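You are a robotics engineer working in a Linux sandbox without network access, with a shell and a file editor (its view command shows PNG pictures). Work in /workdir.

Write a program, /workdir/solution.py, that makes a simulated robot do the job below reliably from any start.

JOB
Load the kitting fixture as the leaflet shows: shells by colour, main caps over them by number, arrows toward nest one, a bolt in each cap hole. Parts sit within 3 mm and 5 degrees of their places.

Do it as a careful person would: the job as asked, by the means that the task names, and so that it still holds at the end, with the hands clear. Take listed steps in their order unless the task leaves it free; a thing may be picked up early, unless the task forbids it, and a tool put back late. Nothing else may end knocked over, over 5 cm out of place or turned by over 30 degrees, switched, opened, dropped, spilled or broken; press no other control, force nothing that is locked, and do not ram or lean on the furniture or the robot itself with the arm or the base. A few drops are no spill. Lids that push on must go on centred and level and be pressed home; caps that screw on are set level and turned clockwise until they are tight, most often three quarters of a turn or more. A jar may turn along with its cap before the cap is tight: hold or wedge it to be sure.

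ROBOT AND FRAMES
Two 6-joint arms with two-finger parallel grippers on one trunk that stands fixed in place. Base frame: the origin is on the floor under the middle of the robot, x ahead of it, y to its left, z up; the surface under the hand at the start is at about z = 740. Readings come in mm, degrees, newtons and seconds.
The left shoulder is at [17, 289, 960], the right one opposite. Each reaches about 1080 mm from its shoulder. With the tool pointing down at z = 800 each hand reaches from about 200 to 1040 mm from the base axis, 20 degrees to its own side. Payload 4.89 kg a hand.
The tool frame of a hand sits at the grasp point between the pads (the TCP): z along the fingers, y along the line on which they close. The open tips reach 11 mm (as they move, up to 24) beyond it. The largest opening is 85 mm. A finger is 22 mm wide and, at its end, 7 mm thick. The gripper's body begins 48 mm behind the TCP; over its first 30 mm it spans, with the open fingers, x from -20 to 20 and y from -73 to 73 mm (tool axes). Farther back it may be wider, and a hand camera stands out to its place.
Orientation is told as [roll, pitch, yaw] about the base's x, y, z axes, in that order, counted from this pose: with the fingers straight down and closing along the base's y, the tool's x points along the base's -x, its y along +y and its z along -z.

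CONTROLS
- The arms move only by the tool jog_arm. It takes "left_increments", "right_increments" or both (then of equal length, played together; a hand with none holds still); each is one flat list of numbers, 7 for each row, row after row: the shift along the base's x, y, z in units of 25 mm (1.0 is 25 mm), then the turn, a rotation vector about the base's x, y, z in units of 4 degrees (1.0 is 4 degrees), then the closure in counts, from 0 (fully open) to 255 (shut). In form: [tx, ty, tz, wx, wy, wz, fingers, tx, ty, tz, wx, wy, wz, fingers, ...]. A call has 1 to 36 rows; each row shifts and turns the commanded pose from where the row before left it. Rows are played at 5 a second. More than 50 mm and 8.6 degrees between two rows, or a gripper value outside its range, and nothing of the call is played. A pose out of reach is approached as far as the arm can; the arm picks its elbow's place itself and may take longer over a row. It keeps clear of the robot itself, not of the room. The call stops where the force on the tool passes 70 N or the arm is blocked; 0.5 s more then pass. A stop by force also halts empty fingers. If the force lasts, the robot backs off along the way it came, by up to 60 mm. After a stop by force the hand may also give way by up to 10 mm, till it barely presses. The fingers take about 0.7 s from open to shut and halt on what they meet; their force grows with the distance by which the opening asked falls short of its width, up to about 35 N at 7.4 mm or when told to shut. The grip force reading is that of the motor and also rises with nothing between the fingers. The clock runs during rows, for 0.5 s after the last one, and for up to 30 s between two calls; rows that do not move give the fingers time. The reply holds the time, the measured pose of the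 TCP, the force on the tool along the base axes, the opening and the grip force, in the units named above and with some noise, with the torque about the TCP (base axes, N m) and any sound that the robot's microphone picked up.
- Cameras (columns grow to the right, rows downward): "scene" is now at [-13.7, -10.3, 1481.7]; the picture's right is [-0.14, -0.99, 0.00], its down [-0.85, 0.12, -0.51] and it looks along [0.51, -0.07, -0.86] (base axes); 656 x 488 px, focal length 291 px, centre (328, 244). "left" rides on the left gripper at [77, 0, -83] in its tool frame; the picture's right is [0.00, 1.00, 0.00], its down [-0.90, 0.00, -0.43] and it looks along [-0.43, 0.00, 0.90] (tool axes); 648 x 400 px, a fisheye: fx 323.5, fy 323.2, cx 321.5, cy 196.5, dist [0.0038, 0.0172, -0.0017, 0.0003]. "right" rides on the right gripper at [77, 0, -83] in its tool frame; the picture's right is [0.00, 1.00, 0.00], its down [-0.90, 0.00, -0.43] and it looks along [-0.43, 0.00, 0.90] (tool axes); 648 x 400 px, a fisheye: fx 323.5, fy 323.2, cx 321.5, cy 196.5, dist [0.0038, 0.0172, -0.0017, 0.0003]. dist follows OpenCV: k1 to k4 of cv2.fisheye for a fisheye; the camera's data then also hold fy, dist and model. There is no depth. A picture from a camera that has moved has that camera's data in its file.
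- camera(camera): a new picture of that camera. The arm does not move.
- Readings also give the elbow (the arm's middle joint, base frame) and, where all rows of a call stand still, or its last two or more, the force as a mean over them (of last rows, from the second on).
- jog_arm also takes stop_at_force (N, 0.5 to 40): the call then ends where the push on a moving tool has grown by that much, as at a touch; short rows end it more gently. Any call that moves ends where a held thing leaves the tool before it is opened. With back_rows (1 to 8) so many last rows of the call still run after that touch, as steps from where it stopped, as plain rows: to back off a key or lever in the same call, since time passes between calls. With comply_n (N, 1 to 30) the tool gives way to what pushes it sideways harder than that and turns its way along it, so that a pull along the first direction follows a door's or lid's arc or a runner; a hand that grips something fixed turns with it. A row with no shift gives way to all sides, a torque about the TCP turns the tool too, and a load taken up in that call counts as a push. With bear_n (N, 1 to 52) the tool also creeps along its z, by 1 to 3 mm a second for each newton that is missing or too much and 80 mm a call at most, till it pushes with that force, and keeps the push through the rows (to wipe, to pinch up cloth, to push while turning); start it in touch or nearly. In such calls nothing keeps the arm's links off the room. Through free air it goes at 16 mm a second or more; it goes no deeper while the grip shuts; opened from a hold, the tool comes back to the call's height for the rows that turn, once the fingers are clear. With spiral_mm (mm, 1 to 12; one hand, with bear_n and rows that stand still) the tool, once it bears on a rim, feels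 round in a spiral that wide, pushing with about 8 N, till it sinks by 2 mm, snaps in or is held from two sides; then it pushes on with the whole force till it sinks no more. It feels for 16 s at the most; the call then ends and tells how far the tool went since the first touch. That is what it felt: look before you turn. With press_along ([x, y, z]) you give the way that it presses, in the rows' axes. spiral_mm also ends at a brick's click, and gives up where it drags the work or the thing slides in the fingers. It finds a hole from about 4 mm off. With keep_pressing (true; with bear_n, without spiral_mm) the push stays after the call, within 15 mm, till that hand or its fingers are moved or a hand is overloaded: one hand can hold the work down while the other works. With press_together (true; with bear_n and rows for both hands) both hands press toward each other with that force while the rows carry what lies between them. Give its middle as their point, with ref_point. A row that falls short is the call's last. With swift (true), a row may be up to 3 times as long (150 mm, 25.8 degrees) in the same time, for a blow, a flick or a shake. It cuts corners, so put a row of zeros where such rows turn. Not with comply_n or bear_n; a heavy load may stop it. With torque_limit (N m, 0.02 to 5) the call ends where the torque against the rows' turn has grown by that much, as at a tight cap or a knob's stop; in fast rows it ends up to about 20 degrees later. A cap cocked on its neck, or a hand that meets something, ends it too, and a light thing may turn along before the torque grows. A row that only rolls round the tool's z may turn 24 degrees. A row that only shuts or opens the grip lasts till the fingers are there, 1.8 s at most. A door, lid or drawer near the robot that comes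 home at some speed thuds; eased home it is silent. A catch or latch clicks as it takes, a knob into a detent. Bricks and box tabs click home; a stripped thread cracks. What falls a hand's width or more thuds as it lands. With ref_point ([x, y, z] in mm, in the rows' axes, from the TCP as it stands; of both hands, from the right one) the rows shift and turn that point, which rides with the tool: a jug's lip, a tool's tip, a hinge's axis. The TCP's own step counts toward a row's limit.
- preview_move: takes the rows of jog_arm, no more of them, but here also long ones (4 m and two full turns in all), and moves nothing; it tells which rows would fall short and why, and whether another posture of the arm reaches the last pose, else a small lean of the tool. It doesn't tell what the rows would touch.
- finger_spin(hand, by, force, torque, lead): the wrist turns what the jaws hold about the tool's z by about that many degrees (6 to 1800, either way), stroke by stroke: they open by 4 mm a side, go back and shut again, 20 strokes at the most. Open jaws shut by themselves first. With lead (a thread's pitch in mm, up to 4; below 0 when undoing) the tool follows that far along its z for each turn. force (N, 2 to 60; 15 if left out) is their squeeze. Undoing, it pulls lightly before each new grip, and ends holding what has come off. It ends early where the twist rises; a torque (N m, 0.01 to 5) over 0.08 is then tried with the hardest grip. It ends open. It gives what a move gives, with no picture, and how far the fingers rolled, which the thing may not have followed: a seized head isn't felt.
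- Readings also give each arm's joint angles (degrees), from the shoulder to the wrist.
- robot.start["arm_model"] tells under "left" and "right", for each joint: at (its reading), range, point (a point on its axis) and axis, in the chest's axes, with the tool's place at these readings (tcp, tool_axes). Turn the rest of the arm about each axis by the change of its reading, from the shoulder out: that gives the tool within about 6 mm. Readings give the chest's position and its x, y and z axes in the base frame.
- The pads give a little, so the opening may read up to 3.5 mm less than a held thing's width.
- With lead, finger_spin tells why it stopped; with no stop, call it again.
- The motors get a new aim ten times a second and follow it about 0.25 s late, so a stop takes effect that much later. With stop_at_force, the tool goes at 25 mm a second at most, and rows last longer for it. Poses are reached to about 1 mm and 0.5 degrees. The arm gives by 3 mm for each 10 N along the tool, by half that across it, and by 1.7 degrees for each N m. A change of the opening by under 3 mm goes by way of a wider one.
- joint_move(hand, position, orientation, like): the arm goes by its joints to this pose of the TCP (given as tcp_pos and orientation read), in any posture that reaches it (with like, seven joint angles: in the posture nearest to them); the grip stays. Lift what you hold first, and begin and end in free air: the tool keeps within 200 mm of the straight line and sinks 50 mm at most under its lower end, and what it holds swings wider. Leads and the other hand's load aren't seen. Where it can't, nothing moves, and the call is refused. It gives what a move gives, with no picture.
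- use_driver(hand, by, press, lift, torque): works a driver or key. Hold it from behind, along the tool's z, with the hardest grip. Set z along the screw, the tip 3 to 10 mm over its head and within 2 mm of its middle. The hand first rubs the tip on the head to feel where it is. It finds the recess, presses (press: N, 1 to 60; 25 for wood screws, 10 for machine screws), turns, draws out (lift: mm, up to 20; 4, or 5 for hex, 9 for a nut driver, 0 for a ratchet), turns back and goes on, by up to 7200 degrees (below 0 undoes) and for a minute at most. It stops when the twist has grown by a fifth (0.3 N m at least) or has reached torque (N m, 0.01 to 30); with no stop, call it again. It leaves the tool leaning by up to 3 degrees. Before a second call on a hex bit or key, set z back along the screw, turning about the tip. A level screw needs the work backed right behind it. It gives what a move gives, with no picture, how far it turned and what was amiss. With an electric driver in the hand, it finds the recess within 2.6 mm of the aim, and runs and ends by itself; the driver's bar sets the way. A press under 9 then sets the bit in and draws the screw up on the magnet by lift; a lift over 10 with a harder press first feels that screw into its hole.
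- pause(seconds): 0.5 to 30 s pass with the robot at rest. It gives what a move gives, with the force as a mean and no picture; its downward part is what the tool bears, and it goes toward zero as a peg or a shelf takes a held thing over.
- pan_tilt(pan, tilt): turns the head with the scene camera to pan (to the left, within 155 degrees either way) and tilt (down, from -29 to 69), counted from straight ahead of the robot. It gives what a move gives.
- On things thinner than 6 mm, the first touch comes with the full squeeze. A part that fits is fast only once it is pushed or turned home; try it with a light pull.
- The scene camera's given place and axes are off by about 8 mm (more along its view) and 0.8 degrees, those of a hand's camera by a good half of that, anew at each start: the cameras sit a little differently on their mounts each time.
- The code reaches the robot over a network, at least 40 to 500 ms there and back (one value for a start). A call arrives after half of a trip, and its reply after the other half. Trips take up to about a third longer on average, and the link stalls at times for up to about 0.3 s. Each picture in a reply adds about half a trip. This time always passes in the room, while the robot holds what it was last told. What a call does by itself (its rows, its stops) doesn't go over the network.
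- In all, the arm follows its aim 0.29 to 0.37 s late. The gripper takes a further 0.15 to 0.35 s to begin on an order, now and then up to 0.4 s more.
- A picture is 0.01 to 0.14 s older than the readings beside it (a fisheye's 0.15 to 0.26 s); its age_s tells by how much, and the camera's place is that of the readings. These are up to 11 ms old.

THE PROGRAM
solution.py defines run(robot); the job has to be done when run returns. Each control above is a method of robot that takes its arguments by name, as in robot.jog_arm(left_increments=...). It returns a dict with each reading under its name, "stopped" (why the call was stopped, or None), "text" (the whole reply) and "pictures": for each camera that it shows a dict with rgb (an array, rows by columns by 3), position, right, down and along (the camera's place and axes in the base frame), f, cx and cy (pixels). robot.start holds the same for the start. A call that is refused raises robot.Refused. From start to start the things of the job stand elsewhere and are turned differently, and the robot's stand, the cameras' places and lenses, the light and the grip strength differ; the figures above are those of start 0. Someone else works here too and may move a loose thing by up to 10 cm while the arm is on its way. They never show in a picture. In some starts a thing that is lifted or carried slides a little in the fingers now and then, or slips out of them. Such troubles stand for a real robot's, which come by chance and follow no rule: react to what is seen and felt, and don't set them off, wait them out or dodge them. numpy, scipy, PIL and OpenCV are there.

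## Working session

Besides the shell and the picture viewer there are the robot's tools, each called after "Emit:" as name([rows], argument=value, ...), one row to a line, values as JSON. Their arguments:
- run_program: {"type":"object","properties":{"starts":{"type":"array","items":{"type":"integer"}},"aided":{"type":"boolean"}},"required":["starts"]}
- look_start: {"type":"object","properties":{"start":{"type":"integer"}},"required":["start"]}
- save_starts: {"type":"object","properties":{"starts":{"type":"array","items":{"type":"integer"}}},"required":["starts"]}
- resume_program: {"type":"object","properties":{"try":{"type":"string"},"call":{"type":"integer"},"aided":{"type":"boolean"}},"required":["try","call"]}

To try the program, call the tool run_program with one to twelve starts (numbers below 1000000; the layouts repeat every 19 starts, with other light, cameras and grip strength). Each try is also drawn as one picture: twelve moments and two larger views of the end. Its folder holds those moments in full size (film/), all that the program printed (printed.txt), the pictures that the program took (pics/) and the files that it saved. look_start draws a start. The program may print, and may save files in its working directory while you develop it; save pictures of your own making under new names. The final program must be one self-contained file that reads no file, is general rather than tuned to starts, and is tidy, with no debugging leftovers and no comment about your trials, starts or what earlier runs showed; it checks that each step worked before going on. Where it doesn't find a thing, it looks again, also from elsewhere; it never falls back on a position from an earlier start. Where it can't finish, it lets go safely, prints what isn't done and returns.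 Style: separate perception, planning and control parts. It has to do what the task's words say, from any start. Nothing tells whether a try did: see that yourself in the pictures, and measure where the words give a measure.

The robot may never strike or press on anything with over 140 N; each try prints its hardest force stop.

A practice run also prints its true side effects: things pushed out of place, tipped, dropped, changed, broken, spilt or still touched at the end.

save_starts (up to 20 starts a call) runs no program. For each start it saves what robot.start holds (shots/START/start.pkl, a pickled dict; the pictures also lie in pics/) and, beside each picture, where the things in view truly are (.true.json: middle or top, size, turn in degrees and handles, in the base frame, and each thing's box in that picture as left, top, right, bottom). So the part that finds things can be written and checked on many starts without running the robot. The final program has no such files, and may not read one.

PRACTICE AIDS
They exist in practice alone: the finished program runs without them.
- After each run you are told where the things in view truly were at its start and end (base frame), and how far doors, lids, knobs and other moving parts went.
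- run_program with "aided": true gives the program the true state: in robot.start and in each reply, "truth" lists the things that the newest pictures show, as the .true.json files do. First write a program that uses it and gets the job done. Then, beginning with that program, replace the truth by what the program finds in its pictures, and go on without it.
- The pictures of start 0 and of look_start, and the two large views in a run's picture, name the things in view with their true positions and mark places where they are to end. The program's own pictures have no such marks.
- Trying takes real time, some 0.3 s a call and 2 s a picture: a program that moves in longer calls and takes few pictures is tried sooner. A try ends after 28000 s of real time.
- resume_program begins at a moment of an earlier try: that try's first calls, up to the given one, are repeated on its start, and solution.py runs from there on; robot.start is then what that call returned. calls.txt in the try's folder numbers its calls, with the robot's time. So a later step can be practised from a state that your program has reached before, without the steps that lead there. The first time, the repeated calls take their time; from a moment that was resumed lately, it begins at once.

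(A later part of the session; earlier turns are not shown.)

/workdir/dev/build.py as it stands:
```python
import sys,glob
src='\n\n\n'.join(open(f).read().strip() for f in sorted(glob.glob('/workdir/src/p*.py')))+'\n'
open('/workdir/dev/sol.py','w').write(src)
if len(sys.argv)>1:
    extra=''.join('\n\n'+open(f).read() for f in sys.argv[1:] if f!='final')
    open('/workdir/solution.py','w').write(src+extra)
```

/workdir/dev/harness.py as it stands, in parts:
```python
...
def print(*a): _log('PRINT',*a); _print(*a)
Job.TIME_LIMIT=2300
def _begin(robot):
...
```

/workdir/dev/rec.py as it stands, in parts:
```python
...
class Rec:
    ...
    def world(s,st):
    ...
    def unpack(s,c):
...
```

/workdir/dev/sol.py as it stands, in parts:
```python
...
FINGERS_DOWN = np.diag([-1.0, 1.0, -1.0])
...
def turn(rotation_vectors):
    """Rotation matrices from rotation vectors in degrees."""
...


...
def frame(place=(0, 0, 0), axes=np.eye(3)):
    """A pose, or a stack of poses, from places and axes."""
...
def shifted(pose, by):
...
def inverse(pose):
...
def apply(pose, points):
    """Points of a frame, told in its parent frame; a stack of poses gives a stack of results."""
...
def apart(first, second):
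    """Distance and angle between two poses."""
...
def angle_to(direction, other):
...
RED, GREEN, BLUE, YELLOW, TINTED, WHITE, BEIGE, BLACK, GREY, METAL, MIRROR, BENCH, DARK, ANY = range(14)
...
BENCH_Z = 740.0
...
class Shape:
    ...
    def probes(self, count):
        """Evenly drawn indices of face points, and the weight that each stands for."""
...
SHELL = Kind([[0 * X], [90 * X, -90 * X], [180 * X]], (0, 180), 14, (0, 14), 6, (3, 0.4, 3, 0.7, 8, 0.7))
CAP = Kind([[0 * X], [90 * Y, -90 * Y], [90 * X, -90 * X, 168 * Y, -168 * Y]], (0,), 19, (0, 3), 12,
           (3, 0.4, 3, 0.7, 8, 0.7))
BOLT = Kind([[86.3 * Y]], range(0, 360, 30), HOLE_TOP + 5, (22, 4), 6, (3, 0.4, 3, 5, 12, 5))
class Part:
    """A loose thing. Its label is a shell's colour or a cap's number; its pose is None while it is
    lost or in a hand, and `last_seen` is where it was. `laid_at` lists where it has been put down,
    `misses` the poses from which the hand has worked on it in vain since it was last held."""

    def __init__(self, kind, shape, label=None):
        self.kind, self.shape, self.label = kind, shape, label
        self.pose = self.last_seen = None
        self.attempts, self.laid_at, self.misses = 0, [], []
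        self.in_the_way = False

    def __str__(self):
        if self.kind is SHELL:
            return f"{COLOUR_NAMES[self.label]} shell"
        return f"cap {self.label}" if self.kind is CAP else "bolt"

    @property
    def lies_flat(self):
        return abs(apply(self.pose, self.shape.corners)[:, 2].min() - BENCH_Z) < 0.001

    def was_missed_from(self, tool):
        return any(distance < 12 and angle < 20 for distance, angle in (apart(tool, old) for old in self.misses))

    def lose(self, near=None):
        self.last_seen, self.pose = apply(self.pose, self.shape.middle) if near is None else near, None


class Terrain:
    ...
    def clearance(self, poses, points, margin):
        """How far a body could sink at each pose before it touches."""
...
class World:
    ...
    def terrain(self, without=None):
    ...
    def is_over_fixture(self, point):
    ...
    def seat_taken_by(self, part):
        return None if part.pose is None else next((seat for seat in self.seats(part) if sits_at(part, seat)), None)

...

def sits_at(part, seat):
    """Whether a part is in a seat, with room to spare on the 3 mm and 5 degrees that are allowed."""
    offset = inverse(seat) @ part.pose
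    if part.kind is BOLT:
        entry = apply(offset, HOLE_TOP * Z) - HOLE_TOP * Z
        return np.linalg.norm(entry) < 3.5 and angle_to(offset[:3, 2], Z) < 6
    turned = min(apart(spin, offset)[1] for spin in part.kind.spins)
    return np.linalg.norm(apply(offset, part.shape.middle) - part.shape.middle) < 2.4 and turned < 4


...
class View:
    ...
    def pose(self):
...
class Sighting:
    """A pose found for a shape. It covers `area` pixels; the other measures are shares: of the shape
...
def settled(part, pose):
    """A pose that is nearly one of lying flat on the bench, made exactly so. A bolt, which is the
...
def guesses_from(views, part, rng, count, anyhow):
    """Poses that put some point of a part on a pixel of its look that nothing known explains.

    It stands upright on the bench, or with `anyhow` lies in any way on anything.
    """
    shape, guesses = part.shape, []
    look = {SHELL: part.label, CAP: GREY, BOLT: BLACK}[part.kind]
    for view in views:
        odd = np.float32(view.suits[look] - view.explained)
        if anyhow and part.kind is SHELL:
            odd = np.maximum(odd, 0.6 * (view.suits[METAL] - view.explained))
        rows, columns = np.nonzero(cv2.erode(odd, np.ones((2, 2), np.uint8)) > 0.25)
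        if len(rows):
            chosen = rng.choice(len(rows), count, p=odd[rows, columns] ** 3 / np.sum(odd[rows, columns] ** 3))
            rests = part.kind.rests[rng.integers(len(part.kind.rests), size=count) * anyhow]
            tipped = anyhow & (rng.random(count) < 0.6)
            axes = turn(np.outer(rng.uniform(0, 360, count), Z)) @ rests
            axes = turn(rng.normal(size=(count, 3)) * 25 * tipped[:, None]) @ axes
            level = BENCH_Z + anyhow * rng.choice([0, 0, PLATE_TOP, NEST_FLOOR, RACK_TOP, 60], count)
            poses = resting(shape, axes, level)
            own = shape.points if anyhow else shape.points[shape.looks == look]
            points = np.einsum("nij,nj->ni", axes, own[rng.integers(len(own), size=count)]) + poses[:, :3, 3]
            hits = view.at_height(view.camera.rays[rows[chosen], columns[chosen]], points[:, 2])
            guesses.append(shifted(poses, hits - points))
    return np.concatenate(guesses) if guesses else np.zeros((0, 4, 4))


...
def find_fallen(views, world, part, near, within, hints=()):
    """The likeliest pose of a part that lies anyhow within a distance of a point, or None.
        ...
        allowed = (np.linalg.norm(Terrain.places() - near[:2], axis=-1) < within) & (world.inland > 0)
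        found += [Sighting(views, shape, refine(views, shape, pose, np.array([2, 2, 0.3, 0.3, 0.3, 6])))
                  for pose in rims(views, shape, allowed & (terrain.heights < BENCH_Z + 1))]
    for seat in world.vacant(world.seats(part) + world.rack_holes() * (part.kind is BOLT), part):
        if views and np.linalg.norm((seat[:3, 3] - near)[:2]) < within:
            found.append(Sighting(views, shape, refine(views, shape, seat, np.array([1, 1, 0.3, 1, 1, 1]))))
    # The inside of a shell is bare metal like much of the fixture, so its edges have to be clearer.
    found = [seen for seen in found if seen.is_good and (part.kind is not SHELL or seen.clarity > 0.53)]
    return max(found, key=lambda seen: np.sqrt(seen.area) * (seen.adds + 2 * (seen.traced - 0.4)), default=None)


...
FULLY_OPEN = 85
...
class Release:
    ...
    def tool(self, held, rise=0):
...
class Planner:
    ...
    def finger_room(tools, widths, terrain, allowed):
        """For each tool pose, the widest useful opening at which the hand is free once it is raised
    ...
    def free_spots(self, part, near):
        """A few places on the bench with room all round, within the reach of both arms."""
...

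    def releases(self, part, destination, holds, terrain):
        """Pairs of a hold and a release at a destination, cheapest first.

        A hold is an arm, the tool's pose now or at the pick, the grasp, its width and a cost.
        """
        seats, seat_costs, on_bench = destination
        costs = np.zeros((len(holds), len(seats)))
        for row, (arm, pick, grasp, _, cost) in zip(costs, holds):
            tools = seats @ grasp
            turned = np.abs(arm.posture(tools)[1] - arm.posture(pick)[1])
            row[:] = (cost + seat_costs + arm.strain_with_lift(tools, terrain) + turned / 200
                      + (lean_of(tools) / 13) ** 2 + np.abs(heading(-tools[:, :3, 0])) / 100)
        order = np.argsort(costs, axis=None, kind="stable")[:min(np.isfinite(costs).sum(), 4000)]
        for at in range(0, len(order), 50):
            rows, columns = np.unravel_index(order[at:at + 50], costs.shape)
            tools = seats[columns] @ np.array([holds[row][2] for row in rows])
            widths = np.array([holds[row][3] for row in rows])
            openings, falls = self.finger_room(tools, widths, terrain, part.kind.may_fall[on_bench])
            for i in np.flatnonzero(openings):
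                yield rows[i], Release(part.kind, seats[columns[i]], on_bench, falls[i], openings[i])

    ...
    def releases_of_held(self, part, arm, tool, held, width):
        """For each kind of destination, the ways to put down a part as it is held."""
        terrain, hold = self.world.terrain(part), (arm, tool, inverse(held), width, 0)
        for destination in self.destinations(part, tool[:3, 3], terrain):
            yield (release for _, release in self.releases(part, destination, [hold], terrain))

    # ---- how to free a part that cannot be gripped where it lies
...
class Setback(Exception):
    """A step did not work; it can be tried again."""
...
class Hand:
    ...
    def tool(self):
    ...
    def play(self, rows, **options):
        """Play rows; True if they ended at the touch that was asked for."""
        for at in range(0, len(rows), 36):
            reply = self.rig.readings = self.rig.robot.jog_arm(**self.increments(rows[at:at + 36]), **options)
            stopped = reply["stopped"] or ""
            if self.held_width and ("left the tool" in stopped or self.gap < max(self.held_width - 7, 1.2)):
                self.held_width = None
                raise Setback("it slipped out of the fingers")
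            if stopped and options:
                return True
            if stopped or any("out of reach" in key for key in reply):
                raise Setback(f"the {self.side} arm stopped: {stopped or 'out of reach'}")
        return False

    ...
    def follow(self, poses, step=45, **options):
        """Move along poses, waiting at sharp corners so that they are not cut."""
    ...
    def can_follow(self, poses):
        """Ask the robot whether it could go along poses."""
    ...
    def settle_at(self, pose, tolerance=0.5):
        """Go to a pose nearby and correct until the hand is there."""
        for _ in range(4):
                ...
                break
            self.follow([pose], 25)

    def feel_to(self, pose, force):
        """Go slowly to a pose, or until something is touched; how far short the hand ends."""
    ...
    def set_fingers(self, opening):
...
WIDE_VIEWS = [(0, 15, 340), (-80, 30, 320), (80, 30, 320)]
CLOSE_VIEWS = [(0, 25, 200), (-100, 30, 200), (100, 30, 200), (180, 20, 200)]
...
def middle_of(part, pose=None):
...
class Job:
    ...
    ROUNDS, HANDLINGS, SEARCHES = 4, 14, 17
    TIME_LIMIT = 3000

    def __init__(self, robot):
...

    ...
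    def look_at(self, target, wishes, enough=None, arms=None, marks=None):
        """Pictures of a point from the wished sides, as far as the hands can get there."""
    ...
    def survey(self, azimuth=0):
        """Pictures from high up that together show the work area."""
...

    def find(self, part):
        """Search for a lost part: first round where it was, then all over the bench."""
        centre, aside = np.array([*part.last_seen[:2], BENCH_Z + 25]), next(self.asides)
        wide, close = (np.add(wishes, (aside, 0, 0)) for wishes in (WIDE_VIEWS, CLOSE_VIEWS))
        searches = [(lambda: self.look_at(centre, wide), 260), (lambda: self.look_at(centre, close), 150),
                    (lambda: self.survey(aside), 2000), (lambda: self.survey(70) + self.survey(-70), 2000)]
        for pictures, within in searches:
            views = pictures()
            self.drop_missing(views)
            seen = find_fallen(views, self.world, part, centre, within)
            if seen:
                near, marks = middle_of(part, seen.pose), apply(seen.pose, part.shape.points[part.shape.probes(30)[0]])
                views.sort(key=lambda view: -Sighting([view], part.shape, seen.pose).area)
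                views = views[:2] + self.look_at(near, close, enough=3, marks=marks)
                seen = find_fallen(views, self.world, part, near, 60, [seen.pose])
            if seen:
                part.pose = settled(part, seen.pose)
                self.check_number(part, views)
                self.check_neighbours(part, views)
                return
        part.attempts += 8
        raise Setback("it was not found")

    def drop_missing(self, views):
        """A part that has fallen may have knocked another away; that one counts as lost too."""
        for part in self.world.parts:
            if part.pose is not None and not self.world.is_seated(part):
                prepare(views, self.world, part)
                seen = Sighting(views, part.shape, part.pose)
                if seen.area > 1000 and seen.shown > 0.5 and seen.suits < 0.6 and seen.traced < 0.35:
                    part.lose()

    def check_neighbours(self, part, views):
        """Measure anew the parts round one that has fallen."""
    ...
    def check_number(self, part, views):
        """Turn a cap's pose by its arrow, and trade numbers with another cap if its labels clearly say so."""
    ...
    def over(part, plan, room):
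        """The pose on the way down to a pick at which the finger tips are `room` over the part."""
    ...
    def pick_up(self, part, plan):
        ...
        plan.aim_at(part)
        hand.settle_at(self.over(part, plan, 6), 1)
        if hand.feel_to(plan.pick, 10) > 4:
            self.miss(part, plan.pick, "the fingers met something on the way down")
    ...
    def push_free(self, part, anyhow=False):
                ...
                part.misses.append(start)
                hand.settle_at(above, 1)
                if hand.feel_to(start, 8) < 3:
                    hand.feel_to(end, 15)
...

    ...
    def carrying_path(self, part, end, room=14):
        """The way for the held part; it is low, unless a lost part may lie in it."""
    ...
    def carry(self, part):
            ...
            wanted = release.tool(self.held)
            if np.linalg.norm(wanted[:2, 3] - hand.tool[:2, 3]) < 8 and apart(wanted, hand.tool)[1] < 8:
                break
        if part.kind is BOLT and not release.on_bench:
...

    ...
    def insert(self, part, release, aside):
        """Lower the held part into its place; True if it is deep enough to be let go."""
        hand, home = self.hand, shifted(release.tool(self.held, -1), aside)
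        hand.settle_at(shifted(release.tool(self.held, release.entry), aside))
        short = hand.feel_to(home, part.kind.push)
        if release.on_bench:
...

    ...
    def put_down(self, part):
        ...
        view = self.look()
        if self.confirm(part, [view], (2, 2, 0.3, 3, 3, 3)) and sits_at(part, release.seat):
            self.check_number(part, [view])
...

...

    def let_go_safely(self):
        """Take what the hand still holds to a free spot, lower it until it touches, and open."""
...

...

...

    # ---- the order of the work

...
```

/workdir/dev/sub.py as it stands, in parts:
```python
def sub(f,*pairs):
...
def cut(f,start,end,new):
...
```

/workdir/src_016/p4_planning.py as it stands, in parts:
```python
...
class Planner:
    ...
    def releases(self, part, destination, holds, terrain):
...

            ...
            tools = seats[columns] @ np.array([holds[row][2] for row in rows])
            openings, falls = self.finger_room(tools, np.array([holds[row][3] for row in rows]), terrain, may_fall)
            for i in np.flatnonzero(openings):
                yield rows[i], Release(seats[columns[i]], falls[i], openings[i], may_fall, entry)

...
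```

```bash
cd /workdir; cat > /tmp/ed.py <<'E'
import sys; sys.path.insert(0,'dev')
from sub import *
# ---- recognition
sub('src/p3_recognition.py',
('''    @property
    def clarity(self):''','''    @property
    def weight(self):
        """How much speaks for this pose; a few pixels that fit well can do so by chance."""
        return np.sqrt(self.area) * (self.adds + 2 * (self.traced - 0.4))

    @property
    def clarity(self):'''),
('''    return max(found, key=lambda seen: np.sqrt(seen.area) * (seen.adds + 2 * (seen.traced - 0.4)), default=None)''',
 '''    return max(found, key=lambda seen: seen.weight, default=None)'''),
('''    look = {SHELL: part.label, CAP: GREY, BOLT: BLACK}[part.kind]
''','''    look = {SHELL: part.label, CAP: GREY, BOLT: BLACK}[part.kind]
    attitudes = np.concatenate([*[part.kind.rests] * 4, turn(np.outer((0, 180), X))])
'''),
('''            rests = part.kind.rests[rng.integers(len(part.kind.rests), size=count) * anyhow]''',
 '''            rests = attitudes[rng.integers(len(attitudes), size=count) * anyhow]'''))
# ---- planning
sub('src/p4_planning.py',
('''    def releases(self, part, destination, holds, terrain):
        """Pairs of a hold and a release at a destination, cheapest first.

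        A hold is an arm, the tool's pose now or at the pick, the grasp, its width and a cost.
        """
        seats, seat_costs, on_bench = destination
''','''    def releases(self, part, destination, holds, terrain, leeway=0):
        """Pairs of a hold and a release at a destination, cheapest first.

        A hold is an arm, the tool's pose now or at the pick, the grasp, its width and a cost.
        On the bare bench the part may be let go higher by the leeway.
        """
        seats, seat_costs, on_bench = destination
        may_fall = part.kind.may_fall[on_bench] + leeway * on_bench
'''),
('''terrain, part.kind.may_fall[on_bench])
            for i in''','''terrain, may_fall)
            for i in'''),
('''self.releases(part, destination, [hold], terrain))
''','''self.releases(part, destination, [hold], terrain, 4))

    def has_room(self, tool, width):
        """Whether the hand can be at a pose and open there, give or take a little."""
        return self.finger_room(tool[None], np.array([width]), self.world.terrain(), 2)[0][0] > 0
'''))
# ---- control
sub('src/p5_control.py',
('''        """Play rows; True if they ended at the touch that was asked for."""''',
 '''        """Play rows; True if they were to end at a touch and did end early."""'''),
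('''            stopped = reply["stopped"] or ""
''','''            stopped = reply["stopped"] or "out of reach" * any("out of reach" in key for key in reply)
'''),
('''            if stopped or any("out of reach" in key for key in reply):
                raise Setback(f"the {self.side} arm stopped: {stopped or 'out of reach'}")''',
 '''            if stopped:
                raise Setback(f"the {self.side} arm stopped: {stopped}")'''),
('''        """Go to a pose nearby and correct until the hand is there."""''',
 '''        """Go to a pose nearby and correct until the hand is there; False if something is in the way."""'''),
('''            self.follow([pose], 25)

''','''            if self.follow([pose], 5, stop_at_force=15):
                return False
        return True

'''),
('''    @property
    def closure(self):''','''    @property
    def is_pinching(self):
        return self.opening == 0 and self.gap > 1.2

    @property
    def closure(self):'''))
# ---- job
f='src/p6_job.py'
cut(f,'    def find(self, part):','    def drop_missing','''    def find(self, part):
        """Search for a lost part: first round where it was, then all over the bench.

        A faint sighting is taken only if no other picture shows a better one.
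        """
        centre, aside, findings = np.array([*part.last_seen[:2], BENCH_Z + 25]), next(self.asides), []
        wide, close = (np.add(wishes, (aside, 0, 0)) for wishes in (WIDE_VIEWS, CLOSE_VIEWS))
        searches = [(lambda: self.look_at(centre, wide), 260), (lambda: self.look_at(centre, close), 150),
                    (lambda: self.survey(aside), 2000), (lambda: self.survey(70) + self.survey(-70), 2000)]
        for pictures, within in searches:
            views = pictures()
            self.drop_missing(views)
            seen = find_fallen(views, self.world, part, centre, within)
            if seen:
                near, marks = middle_of(part, seen.pose), apply(seen.pose, part.shape.points[part.shape.probes(30)[0]])
                views.sort(key=lambda view: -Sighting([view], part.shape, seen.pose).area)
                views = views[:2] + self.look_at(near, close, enough=3, marks=marks)
                seen = find_fallen(views, self.world, part, near, 60, [seen.pose])
            if seen:
                seated = any(sits_at(part, seen.pose, seat) for seat in self.world.seats(part))
                findings.append((seen.weight + 15 * (seated or not self.world.is_over_fixture(near)), seen, views))
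                if findings[-1][0] > 25:
                    break
        if not findings:
            part.attempts += 8
            raise Setback("it was not found")
        _, seen, views = max(findings, key=lambda finding: finding[0])
        part.pose = settled(part, seen.pose)
        self.check_number(part, views)
        self.check_neighbours(part, views)

''')
sub(f,
('''        hand.settle_at(self.over(part, plan, 6), 1)
        if hand.feel_to(plan.pick, 10) > 4:''','''        if not hand.settle_at(self.over(part, plan, 6), 1) or hand.feel_to(plan.pick, 10) > 4:'''),
('''                hand.settle_at(above, 1)
                if hand.feel_to(start, 8) < 3:''','''                if hand.settle_at(above, 1) and hand.feel_to(start, 8) < 3:'''),
('''            if np.linalg.norm(wanted[:2, 3] - hand.tool[:2, 3]) < 8 and apart(wanted, hand.tool)[1] < 8:
                break''','''            if (np.linalg.norm(wanted[:2, 3] - hand.tool[:2, 3]) < 8 and apart(wanted, hand.tool)[1] < 8
                    and self.planner.has_room(wanted, hand.held_width)):
                break'''),
('''        hand.settle_at(shifted(release.tool(self.held, release.entry), aside))
        short =''','''        if not hand.settle_at(shifted(release.tool(self.held, release.entry), aside)):
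            return release.on_bench
        short ='''),
('''and sits_at(part, release.seat):''','''and sits_at(part, part.pose, release.seat):'''),
('    TIME_LIMIT = 3000','    TIME_LIMIT = 4000'))
cut(f,'    def let_go_safely(self):','    # ---- the order of the work','''    def carry_aside(self):
        """Take what the hand still holds over a free spot."""
        hand, part = self.hand, self.in_hand
        if part and hand.is_pinching:
            here = middle_of(part, hand.tool @ self.held)
            for spot in self.planner.free_spots(part, here):
                path = self.carrying_path(part, shifted(hand.tool, (spot - here) * (1, 1, 0)), 35)
                if path and hand.can_follow(path):
                    hand.follow(path, 25)
                    return

    def lower_load(self):
        hand, part = self.hand, self.in_hand
        if part and hand.is_pinching:
            fall = self.world.terrain().clearance(hand.tool @ self.held, part.shape.corners, 0)
            hand.feel_to(shifted(hand.tool, -(fall + 3) * Z), 6)

    def let_go(self):
        hand, part, self.in_hand = self.hand, self.in_hand, None
        if part:
            part.lose(middle_of(part, hand.tool @ self.held))
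        if hand.opening == 0:
            hand.set_fingers(min(hand.gap + 15, FULLY_OPEN))

    def recover(self):
        """After a setback, end with an empty hand that is clear of everything."""
        for step in (self.carry_aside, self.lower_load, self.let_go, self.get_clear):
            with suppress(Setback):
                step()

''')
sub('src/p1_models.py',
('''        return None if part.pose is None else next((seat for seat in self.seats(part) if sits_at(part, seat)), None)''',
 '''        seats = [] if part.pose is None else self.seats(part)
        return next((seat for seat in seats if sits_at(part, part.pose, seat)), None)'''),
('''def sits_at(part, seat):
    """Whether a part is in a seat,''','''def sits_at(part, pose, seat):
    """Whether a pose has a part in a seat,'''),
('''    offset = inverse(seat) @ part.pose
''','''    offset = inverse(seat) @ pose
'''))
E
python /tmp/ed.py && grep -n "sits_at" src/*.py dev/harness.py dev/j[678].py; sed -i 's/^Job.TIME_LIMIT=2300/Job.TIME_LIMIT=3000/' dev/harness.py; python dev/build.py; python -m pyflakes dev/sol.py 2>&1 | head; awk 'length>120' src/*.py; cat src/p2_perception.py
```

```text
src/p1_models.py:456:        return next((seat for seat in seats if sits_at(part, part.pose, seat)), None)
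src/p1_models.py:462:def sits_at(part, pose, seat):
src/p6_job.py:228:                seated = any(sits_at(part, seen.pose, seat) for seat in self.world.seats(part))
src/p6_job.py:441:        if self.confirm(part, [view], (2, 2, 0.3, 3, 3, 3)) and sits_at(part, part.pose, release.seat):
python3.13: No module named pyflakes
# ======================================================================================
# Perception: pictures, and fitting models to them
# ======================================================================================

# Seen from inside a face of each look, the change of (r, g, b) across its edge.
EDGE_STEP = {
    RED: (-1, 0.5, 0.5), GREEN: (1, -1, 0), BLUE: (0.7, 0.3, -1), YELLOW: (-0.5, -0.5, 0.6),
    WHITE: (-0.4, -0.4, -0.4), BEIGE: (-0.7, -0.2, -0.2), BLACK: (0.6, 0.6, 0.6),
}


def ramp(values, zero, one):
    return np.clip((values - zero) / (one - zero), 0, 1)


def colour_measures(tone):
    r, g, b = np.moveaxis(tone, -1, 0)
    return (r + g + b) / 3, (r - g) / (r + g + 0.1), ((r + g) / 2 - b) / ((r + g) / 2 + b + 0.1)


def likeness(tone, bench_redness):
    """For each look, how well each pixel of a balanced picture suits it (0 to 1)."""
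    light, redness, yellowness = colour_measures(tone)
    suits = np.ones((ANY + 1,) + light.shape, np.float32)
    suits[RED] = ramp(redness, 0.12, 0.25) * ramp(yellowness, 0.45, 0.35)
    suits[GREEN] = ramp(redness / bench_redness, 1.6, 2.3) * ramp(yellowness, -0.05, 0.03) * ramp(light, 0.12, 0.2)
    suits[BLUE] = ramp(yellowness, -0.1, -0.2) * ramp(light, 0.16, 0.24)
    suits[YELLOW] = ramp(yellowness, 0.18, 0.3) * ramp(redness, 0.22, 0.14) * ramp(redness, -0.12, -0.06)
    suits[TINTED] = suits[:TINTED].max(0)
    plain = 1 - suits[TINTED]
    greenish = ramp(redness / bench_redness, 0.3, 0.6)
    suits[BENCH] = plain * greenish * ramp(light, 0.26, 0.38)
    neutral = plain - suits[BENCH]
    suits[WHITE] = neutral * ramp(light, 0.45, 0.65)
    suits[BEIGE] = neutral * ramp(light + 2 * np.clip(yellowness, -0.05, 0.1), 0.38, 0.56)
    suits[BLACK] = plain * ramp(light, 0.34, 0.22)
    suits[DARK] = np.maximum(neutral * ramp(light, 0.66, 0.46), plain * ramp(light, 0.46, 0.36))
    lit_iron = neutral * ramp(yellowness, 0.035, 0.02) * ramp(light, 1.0, 0.75)
    suits[GREY] = np.maximum(suits[DARK], lit_iron) * ramp(light, 0.12, 0.22)
    suits[METAL] = np.maximum(neutral, 0.8 * plain * ramp(light, 0.65, 0.45)) * ramp(light, 0.1, 0.22)
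    suits[MIRROR] = np.maximum(suits[METAL], 0.95 * suits[BENCH])
    return suits.astype(np.float16)


class Camera:
    """What is learnt about a camera: how it sits on its mount, what has to be added to the places
    that its arm tells, and the colour that it gives white."""

    def __init__(self):
        self.mount, self.shift = np.zeros(6), np.zeros(3)
        self.white = self.rays = None


class View:
    """One picture with its camera, and what the known things should look like in it."""

    def __init__(self, picture, camera, grippers):
        self.camera, self.grippers = camera, grippers
        self.rgb = np.asarray(picture["rgb"], np.uint8)
        self.height, self.width = self.rgb.shape[:2]
        left, _, right = np.linalg.svd(np.array([picture[k] for k in ("right", "down", "along")], float).T)
        self.stated = frame(picture["position"], left @ right)
        self.focal = np.float32([picture["f"], picture.get("fy", picture["f"])])
        self.centre = np.float32([picture["cx"], picture["cy"]])
        self.bend = [float(k) for k in picture["dist"]] if picture.get("model") == "fisheye" else None
        if camera.white is None:
            paleness = self.rgb.min(2)
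            low, high = np.percentile(paleness, (96, 99))
            camera.white = self.rgb[(paleness >= low) & (paleness <= high)].mean(0)
        if camera.rays is None:
            camera.rays = self.rays(np.dstack(np.indices(self.rgb.shape[:2])[::-1])).astype(np.float32)
        self.balance()

    def balance(self):
        """Take out the camera's colour cast, and set the exposure by the bench."""
        smooth = cv2.GaussianBlur(self.rgb / self.camera.white.astype(np.float32), (0, 0), 0.7)
        light, redness, yellowness = colour_measures(smooth[::3, ::3])
        bench = (redness < -0.035) & (redness > -0.2) & (np.abs(yellowness) < 0.08) & (light > 0.3)
        gain, bench_redness = 1.0, -0.08
        if bench.mean() > 0.04:
            gain, bench_redness = 0.68 / float(np.median(light[bench])), float(np.median(redness[bench]))
        self.gains = np.float32(gain / self.camera.white)
        self.suits = likeness(smooth * gain, bench_redness)
        self.depth = np.full((self.height, self.width), 1e4, np.float32)
        self.explained = np.full(self.depth.shape, 0.5, np.float16)

    @cached_property
    def creases(self):
        """For each of eight directions, how clearly an edge that runs that way passes near each pixel (0 to 255)."""
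        smooth = cv2.GaussianBlur(self.rgb * self.gains, (0, 0), 0.7)
        slopes = np.array([cv2.Sobel(smooth, -1, *order, scale=3 / 8) for order in ((1, 0), (0, 1))])
        strongest = np.linalg.norm(slopes, axis=0).argmax(2)
        slopes = np.take_along_axis(slopes, strongest[None, ..., None], 3)[..., 0]
        strength, way = ramp(np.linalg.norm(slopes, axis=0), 0.03, 0.15), np.arctan2(slopes[0], -slopes[1])
        layers = (strength * ramp(np.abs(np.cos(way - k * np.pi / 8)), 0.82, 0.96) for k in range(8))
        return np.array([cv2.GaussianBlur(np.uint8(255 * layer), (0, 0), 1) for layer in layers])

    @property
    def pose(self):
        return shifted(self.stated @ nudge(self.camera.mount), self.camera.shift)

    def bent(self, angle):
        square = angle * angle
        k1, k2, k3, k4 = self.bend
        return 1 + square * (k1 + square * (k2 + square * (k3 + square * k4)))

    def pixels(self, local):
        """Where points of the camera's frame lie in the picture."""
        x, y, z = np.moveaxis(local, -1, 0)
        if self.bend is None:
            scale = 1 / np.maximum(z, 1e-3)
        else:
            radius = np.sqrt(x * x + y * y) + 1e-6
            angle = np.minimum(np.arctan2(radius, z), 1.6)
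            scale = angle * self.bent(angle) / radius
        return np.stack([x * scale, y * scale], -1) * self.focal + self.centre

    def project(self, points):
        return self.pixels(apply(inverse(self.pose), points))

    def rays(self, pixels):
        """The directions of pixels in the camera's frame."""
        flat = (pixels - self.centre) / self.focal
        if self.bend is None:
            return unit(np.concatenate([flat, np.ones_like(flat[..., :1])], -1))
        angle = seen = np.linalg.norm(flat, axis=-1, keepdims=True)
        for _ in range(5):
            angle = seen / self.bent(angle)
        return np.concatenate([unit(flat) * np.sin(angle), np.cos(angle)], -1)

    def at_height(self, rays, z):
        """Where rays come down to a height; very far off if they do not."""
        pose = self.pose
        rays = rays @ pose[:3, :3].T
        return pose[:3, 3] + rays * ((z - pose[2, 3]) / np.minimum(rays[..., 2], -1e-3))[..., None]

    def cells(self, pixels):
        """Flat pixel indices, and which of them lie inside the picture."""
        u, v = pixels[..., 0] + 0.5, pixels[..., 1] + 0.5
        inside = (u > 2) & (u < self.width - 2) & (v > 2) & (v < self.height - 2)
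        return np.where(inside, v.astype(np.int32) * self.width + u.astype(np.int32), 0), inside

    def sample(self, pixels):
        pixels = pixels.astype(np.float32)
        return self.gains * cv2.remap(self.rgb, pixels, None, cv2.INTER_LINEAR, None, cv2.BORDER_REPLICATE)

    def shows(self, points):
        """Which points lie in the picture and behind nothing that is known."""
        local = apply(inverse(self.pose), points)
        cells, inside = self.cells(self.pixels(local))
        return inside & (np.linalg.norm(local, axis=-1) < self.depth.take(cells) + 8)

    def hides(self, shape, pose, points):
        """Which of its own points a shape hides."""
        depth = np.full_like(self.depth, 1e4)
        self.draw(shape, pose, ANY, depth, np.zeros(depth.shape, np.uint8))
        local = apply(inverse(self.pose) @ pose, points)
        farthest = cv2.dilate(depth, np.ones((3, 3), np.uint8)).take(self.cells(self.pixels(local))[0])
        return np.linalg.norm(local, axis=-1) > farthest + 3

    def patch(self, pose, xs, ys):
        """The picture as it lies on the x-y plane of a pose."""
        x, y = np.meshgrid(xs, ys, indexing="ij")
        return self.sample(self.project(apply(pose, np.stack([x, y, 0 * x], -1))))

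    def draw(self, shape, pose, look, depths, looks):
        """Draw a shape's faces into pictures of depths and looks, where they are in front."""
        to_shape = inverse(pose) @ self.pose
        pixels, planes = self.project(apply(pose, shape.outlines)), shape.planes @ to_shape
        size = (self.width, self.height)
        lows = np.clip(np.minimum.reduceat(pixels, shape.starts[:-1]), 0, size).astype(int)
        highs = np.clip(np.maximum.reduceat(pixels, shape.starts[:-1]) + 2, 0, size).astype(int)
        for i in np.flatnonzero((planes[:, 3] > 0) & (highs > lows).all(1)):
            box = np.s_[lows[i, 1]:highs[i, 1], lows[i, 0]:highs[i, 0]]
            outline = np.clip(pixels[shape.starts[i]:shape.starts[i + 1]] - lows[i], -2000, 2000)
            covered = cv2.fillPoly(np.zeros(looks[box].shape, np.uint8), [np.int32(outline * 8)], 1, shift=3)
            depth = planes[i, 3] / np.maximum(self.camera.rays[box] @ -planes[i, :3].astype(np.float32), 1e-6)
            nearer = (covered > 0) & (depth < depths[box])
            depths[box][nearer] = depth[nearer]
            looks[box][nearer] = shape.faces[i].look if look is None else look

    def expect(self, things, world):
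        """Draw the known things, to tell which pixels they explain and what they hide."""
        self.depth[:] = 1e4
        on_bench = world.from_edge(self.at_height(self.camera.rays[::4, ::4], BENCH_Z)) > 6
        looks = cv2.resize(np.uint8(np.where(on_bench, BENCH, ANY)), (self.width, self.height), interpolation=0)
        for thing in [*things, *self.grippers]:
            self.draw(*thing, self.depth, looks)
        self.explained[:] = 0.3
        for look in np.flatnonzero(np.bincount(looks.ravel())):
            near = cv2.dilate(np.uint8(looks == look), np.ones((7, 7), np.uint8)) > 0
            self.explained[near] = np.maximum(self.explained[near], self.suits[look][near])


def evidence(views, shape, poses, count=400):
    """For each pose: how many more pixels the shape explains than the known things do alone,
    how many suit it, how many it covers, and how many it would if nothing hid it."""
    chosen, weight = shape.probes(count)
    points, normals = shape.points[chosen].astype(np.float32), shape.normals[chosen].astype(np.float32)
    sums = np.zeros((4, len(poses)))
    for view in views:
        relative = (inverse(view.pose) @ poses).astype(np.float32)
        first = shape.looks[chosen] * view.depth.size
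        for at in range(0, len(poses), 200):
            batch = relative[at:at + 200]
            local = apply(batch, points)
            eyes = -np.einsum("nji,nj->ni", batch[:, :3, :3], batch[:, :3, 3])
            facing = np.maximum(eyes @ normals.T - np.einsum("ij,ij->i", points, normals), 0)
            distance = np.sqrt(np.einsum("nij,nij->ni", local, local))
            cells, inside = view.cells(view.pixels(local))
            whole = facing / (distance * distance * distance)
            area = whole * (inside & (distance < view.depth.take(cells) + 8))
            suited = (area * view.suits.take(first + cells)).sum(1)
            found = [suited - (area * view.explained.take(cells)).sum(1), suited, area.sum(1), whole.sum(1)]
            sums[:, at:at + 200] += np.array(found) * weight * view.focal.prod()
    return sums


def outline_share(views, shape, poses):
    """For each pose, roughly which share of the shape's edges the pictures show."""
    points, ways, normals, beyond, lengths = (np.float32(values[::3]) for values in (
        shape.edge_points, shape.edge_ways, shape.edge_normals, shape.edge_beyond, shape.edge_lengths))
    met, seen = np.zeros((2, len(poses)))
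    for view in views:
        relative = (inverse(view.pose) @ poses).astype(np.float32)
        eyes = inverse(relative)[:, :3, 3]
        facing, behind = (eyes @ sides.T > (points * sides).sum(1) for sides in (normals, beyond))
        rows, columns = np.nonzero(facing & ~behind)
        axes = relative[rows, :3, :3]
        local = np.einsum("nij,nj->ni", axes, points[columns]) + relative[rows, :3, 3]
        pixels = view.pixels(local)
        runs = view.pixels(local + np.einsum("nij,nj->ni", axes, ways[columns])) - pixels
        cells, inside = view.cells(pixels)
        inside &= np.linalg.norm(local, axis=1) < view.depth.take(cells) + 8
        weights = inside * np.linalg.norm(runs, axis=1) * lengths[columns]
        layers = np.rint(heading(runs) / 22.5).astype(np.int32) % 8
        met += np.bincount(rows, weights * view.creases.take(layers * view.depth.size + cells), len(poses))
        seen += np.bincount(rows, weights, len(poses))
    return met / (seen + 1) / 255


def varied(shape, poses, changes, pivot=None):
    """Poses shifted along, and turned about, the axes of a pivot; without one, about the shape's middle."""
    pivot = frame(apply(poses, shape.middle[None])[..., 0, :]) if pivot is None else pivot
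    return pivot @ nudge(changes) @ inverse(pivot) @ poses


def strides(views, shape, poses, spread, pivot, scale):
    """For each pose, six changes that span the `spread`; those that show much in the pictures are scaled down."""
    moved = varied(shape, poses[:, None], np.diag(spread) / 100, pivot)
    marks = shape.points[shape.probes(12)[0]]
    slopes = np.concatenate([view.project(apply(moved, marks)) - view.project(apply(poses[:, None], marks))
                             for view in views], 2).reshape(len(poses), 6, -1)
    ways, effects, _ = np.linalg.svd(slopes, full_matrices=False)
    sizes = np.minimum(scale * effects[:, :1] / (effects + 1e-9), np.sqrt(scale) * 1.5)
    return sizes[..., None] * ways.transpose(0, 2, 1) * spread


def climb(views, shape, poses, spread, pivot=None, keep=12, rounds=10, by_edges=0, plausibility=None):
    """From many guesses, the few distinct poses that explain most, best first.

    `by_edges` is the weight of their edges beside their areas; `plausibility` rates poses from 0 to 1.
    """
    rng = np.random.default_rng(0)

    def merit(candidates, count, edge_weight=0):
        gain, _, area, _ = evidence(views, shape, candidates, count)
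        if edge_weight:
            size = np.minimum(area, np.quantile(area, 0.25))
            gain += edge_weight * size * (outline_share(views, shape, candidates) - 0.35)
        return gain if plausibility is None else np.minimum(gain, gain * plausibility(candidates))

    def best_of(candidates, merits, most):
        marks = apply(candidates, shape.middle + shape.radius * np.eye(3)[[0, 2]]).reshape(-1, 6)
        chosen, merits = [], merits.copy()
        while len(chosen) < most and np.isfinite(merits.max()):
            chosen.append(merits.argmax())
            merits[np.abs(marks - marks[chosen[-1]]).max(1) < 0.25 * shape.radius] = -np.inf
        return candidates[chosen]

    poses = poses[np.argsort(-merit(poses, 160), kind="stable")[:1200]]
    poses = best_of(poses, merit(poses, 300, by_edges), keep)
    for scale in np.geomspace(1, 0.1, rounds):
        changes = rng.normal(size=(len(poses), 40, 6)) * rng.uniform(0.3, 1, (1, 40, 1))
        changes = changes @ strides(views, shape, poses, spread, pivot, scale)
        changes[:, 0] = 0
        brood = varied(shape, poses[:, None], changes, pivot)
        merits = merit(brood.reshape(-1, 4, 4), 300 if scale > 0.3 else 700, by_edges).reshape(len(poses), -1)
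        parents = brood[np.arange(len(poses)), merits.argmax(1)]
        poses = best_of(parents, merits.max(1), max(3, int(0.75 * len(poses))))
    return poses


class Edges:
    """A shape's edges as one picture shows them, sought within `reach` pixels of a pose."""

    def __init__(self, view, shape, pose, reach, spin):
        pose = pose @ spin
        relative = inverse(view.pose) @ pose
        sight = inverse(relative)[:3, 3] - shape.edge_points
        facing, beyond = (np.einsum("ij,ij->i", sight, n) for n in (shape.edge_normals, shape.edge_beyond))
        chosen = np.flatnonzero((facing > 0) & (beyond < 0))
        chosen = chosen[view.shows(apply(pose, shape.edge_points[chosen]))]
        if len(chosen):
            chosen = chosen[~view.hides(shape, pose, shape.edge_points[chosen])]
        self.view, self.points = view, shape.edge_points[chosen]
        self.pixels, self.outward = np.zeros((2, 0, 2))
        self.lengths, self.weights = np.zeros((2, 0))
        self.support = 0
        if len(chosen):
            pixels = view.pixels(apply(relative, self.points))
            ways = view.pixels(apply(relative, self.points + shape.edge_ways[chosen])) - pixels
            self.outward = unit(ways[:, ::-1] * (-1, 1))
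            offsets, strength = self.steps(pixels, shape.edge_looks[chosen], reach)
            self.pixels = pixels + offsets[:, None] * self.outward
            self.lengths = np.minimum(np.linalg.norm(ways, axis=1) * shape.edge_lengths[chosen], 4) / 4
            self.weights = strength * self.lengths
            self.support = self.weights @ ramp(np.abs(offsets), reach, 0) / self.lengths.sum()
        self.points = apply(spin, self.points)

    def steps(self, pixels, looks, reach):
        """How far outward of each pixel the fitting change of colour lies, and how clear it is."""
        offsets = np.arange(-reach - 3, reach + 3.01, 0.5)
        profiles = self.view.sample(pixels[:, None] + offsets[:, None] * self.outward[:, None])
        slopes = gaussian_filter1d(profiles, 1.6, axis=1, order=1) * 6
        response = np.linalg.norm(slopes, axis=2) / 2
        for look in set(looks) & set(EDGE_STEP):
            response[looks == look] = slopes[looks == look] @ np.float32(EDGE_STEP[look])
        before, here, after = response[:, 5:-7], response[:, 6:-6], response[:, 7:-5]
        peaks = np.sqrt(np.maximum(here, 0)) * (here >= before) * (here > after)
        best = np.arange(len(pixels)), (peaks / (1 + (offsets[6:-6] / reach) ** 2)).argmax(1)
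        curve = np.minimum(before[best] - 2 * here[best] + after[best], -1e-6)
        between = np.clip(0.25 * (before[best] - after[best]) / curve, -0.25, 0.25)
        return offsets[6:-6][best[1]] + between, ramp(peaks[best] ** 2, 0.03, 0.15)

    def errors(self, pose):
        return np.einsum("ij,ij->i", self.view.project(apply(pose, self.points)) - self.pixels, self.outward)


def edges_of(view, shape, pose, reach):
    return max((Edges(view, shape, pose, reach, spin) for spin in shape.spins), key=lambda edges: edges.support)


def fit_edges(errors_of, values, spread, weights, tolerance):
    """Gauss-Newton steps toward the values that make edge errors small and stray little from zero
    for their `spread`. Edges that stay much farther off than `tolerance` count little."""
    for _ in range(4):
        errors = errors_of(values)
        slopes = np.array([errors_of(values + 0.01 * step) - errors for step in np.eye(len(values))]) / 0.01
        trust = weights / (1 + (errors / tolerance) ** 2) ** 2
        stiffness = np.diag(np.maximum(spread, 0.01) ** -2.0)
        values = values - np.linalg.solve((slopes * trust) @ slopes.T + stiffness,
                                          (slopes * trust) @ errors + stiffness @ values)
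    return values


def refine(views, shape, pose, spread, pivot=None, expected=None):
    """Fit a pose to the edges in the pictures; `spread` tells how far it may stray from the expected one."""
    expected = pose if expected is None else expected
    pivot = frame(apply(expected, shape.middle)) if pivot is None else pivot
    step = inverse(pivot) @ pose @ inverse(expected) @ pivot
    change = np.r_[step[:3, 3], turn_of(step[:3, :3]), 0]
    for reach in (4, 3, 2):
        edges = [edges_of(view, shape, varied(shape, expected, change[:6], pivot), reach) for view in views]

        def errors_of(values):
            guess, blur_growth = varied(shape, expected, values[:6], pivot), values[6]
            return np.concatenate([e.errors(guess) for e in edges]) + blur_growth

        weights = np.concatenate([e.weights for e in edges])
        change = fit_edges(errors_of, change, np.r_[spread, 0.3], weights, 0.7 * reach)
    return varied(shape, expected, change[:6], pivot)
```

```bash
cd /workdir; export OMP_NUM_THREADS=1 OPENBLAS_NUM_THREADS=1; cp -r src src_018; python dev/build.py dev/harness.py; python -c "import solution; print('ok')"; cat > /tmp/t.py <<'E'
import sys; sys.path.insert(0,'dev')
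from rec import *
r=Rec('017_start30')
for c in r.calls:
    if c[1]=='find_fallen' and c[2][:3]==[158,159,160]:
        vs,w,p,args,T=r.unpack(c); s=find_fallen(vs,w,p,*args); print(apply(s.pose,p.shape.middle),angle_to(s.pose[:3,2],Z),s.weight,args)
pl=Planner(w,[]); print(pl.has_room(frame((500,300,800),FINGERS_DOWN),18), pl.has_room(frame((500,300,750),FINGERS_DOWN),18))
E
python /tmp/t.py
```

```text
ok
[ 751.86 -250.82  787.14] 0.21912946755365728 67.88049006814981 (array([ 730.47, -208.9 ,  765.  ]), 260)
True False
```

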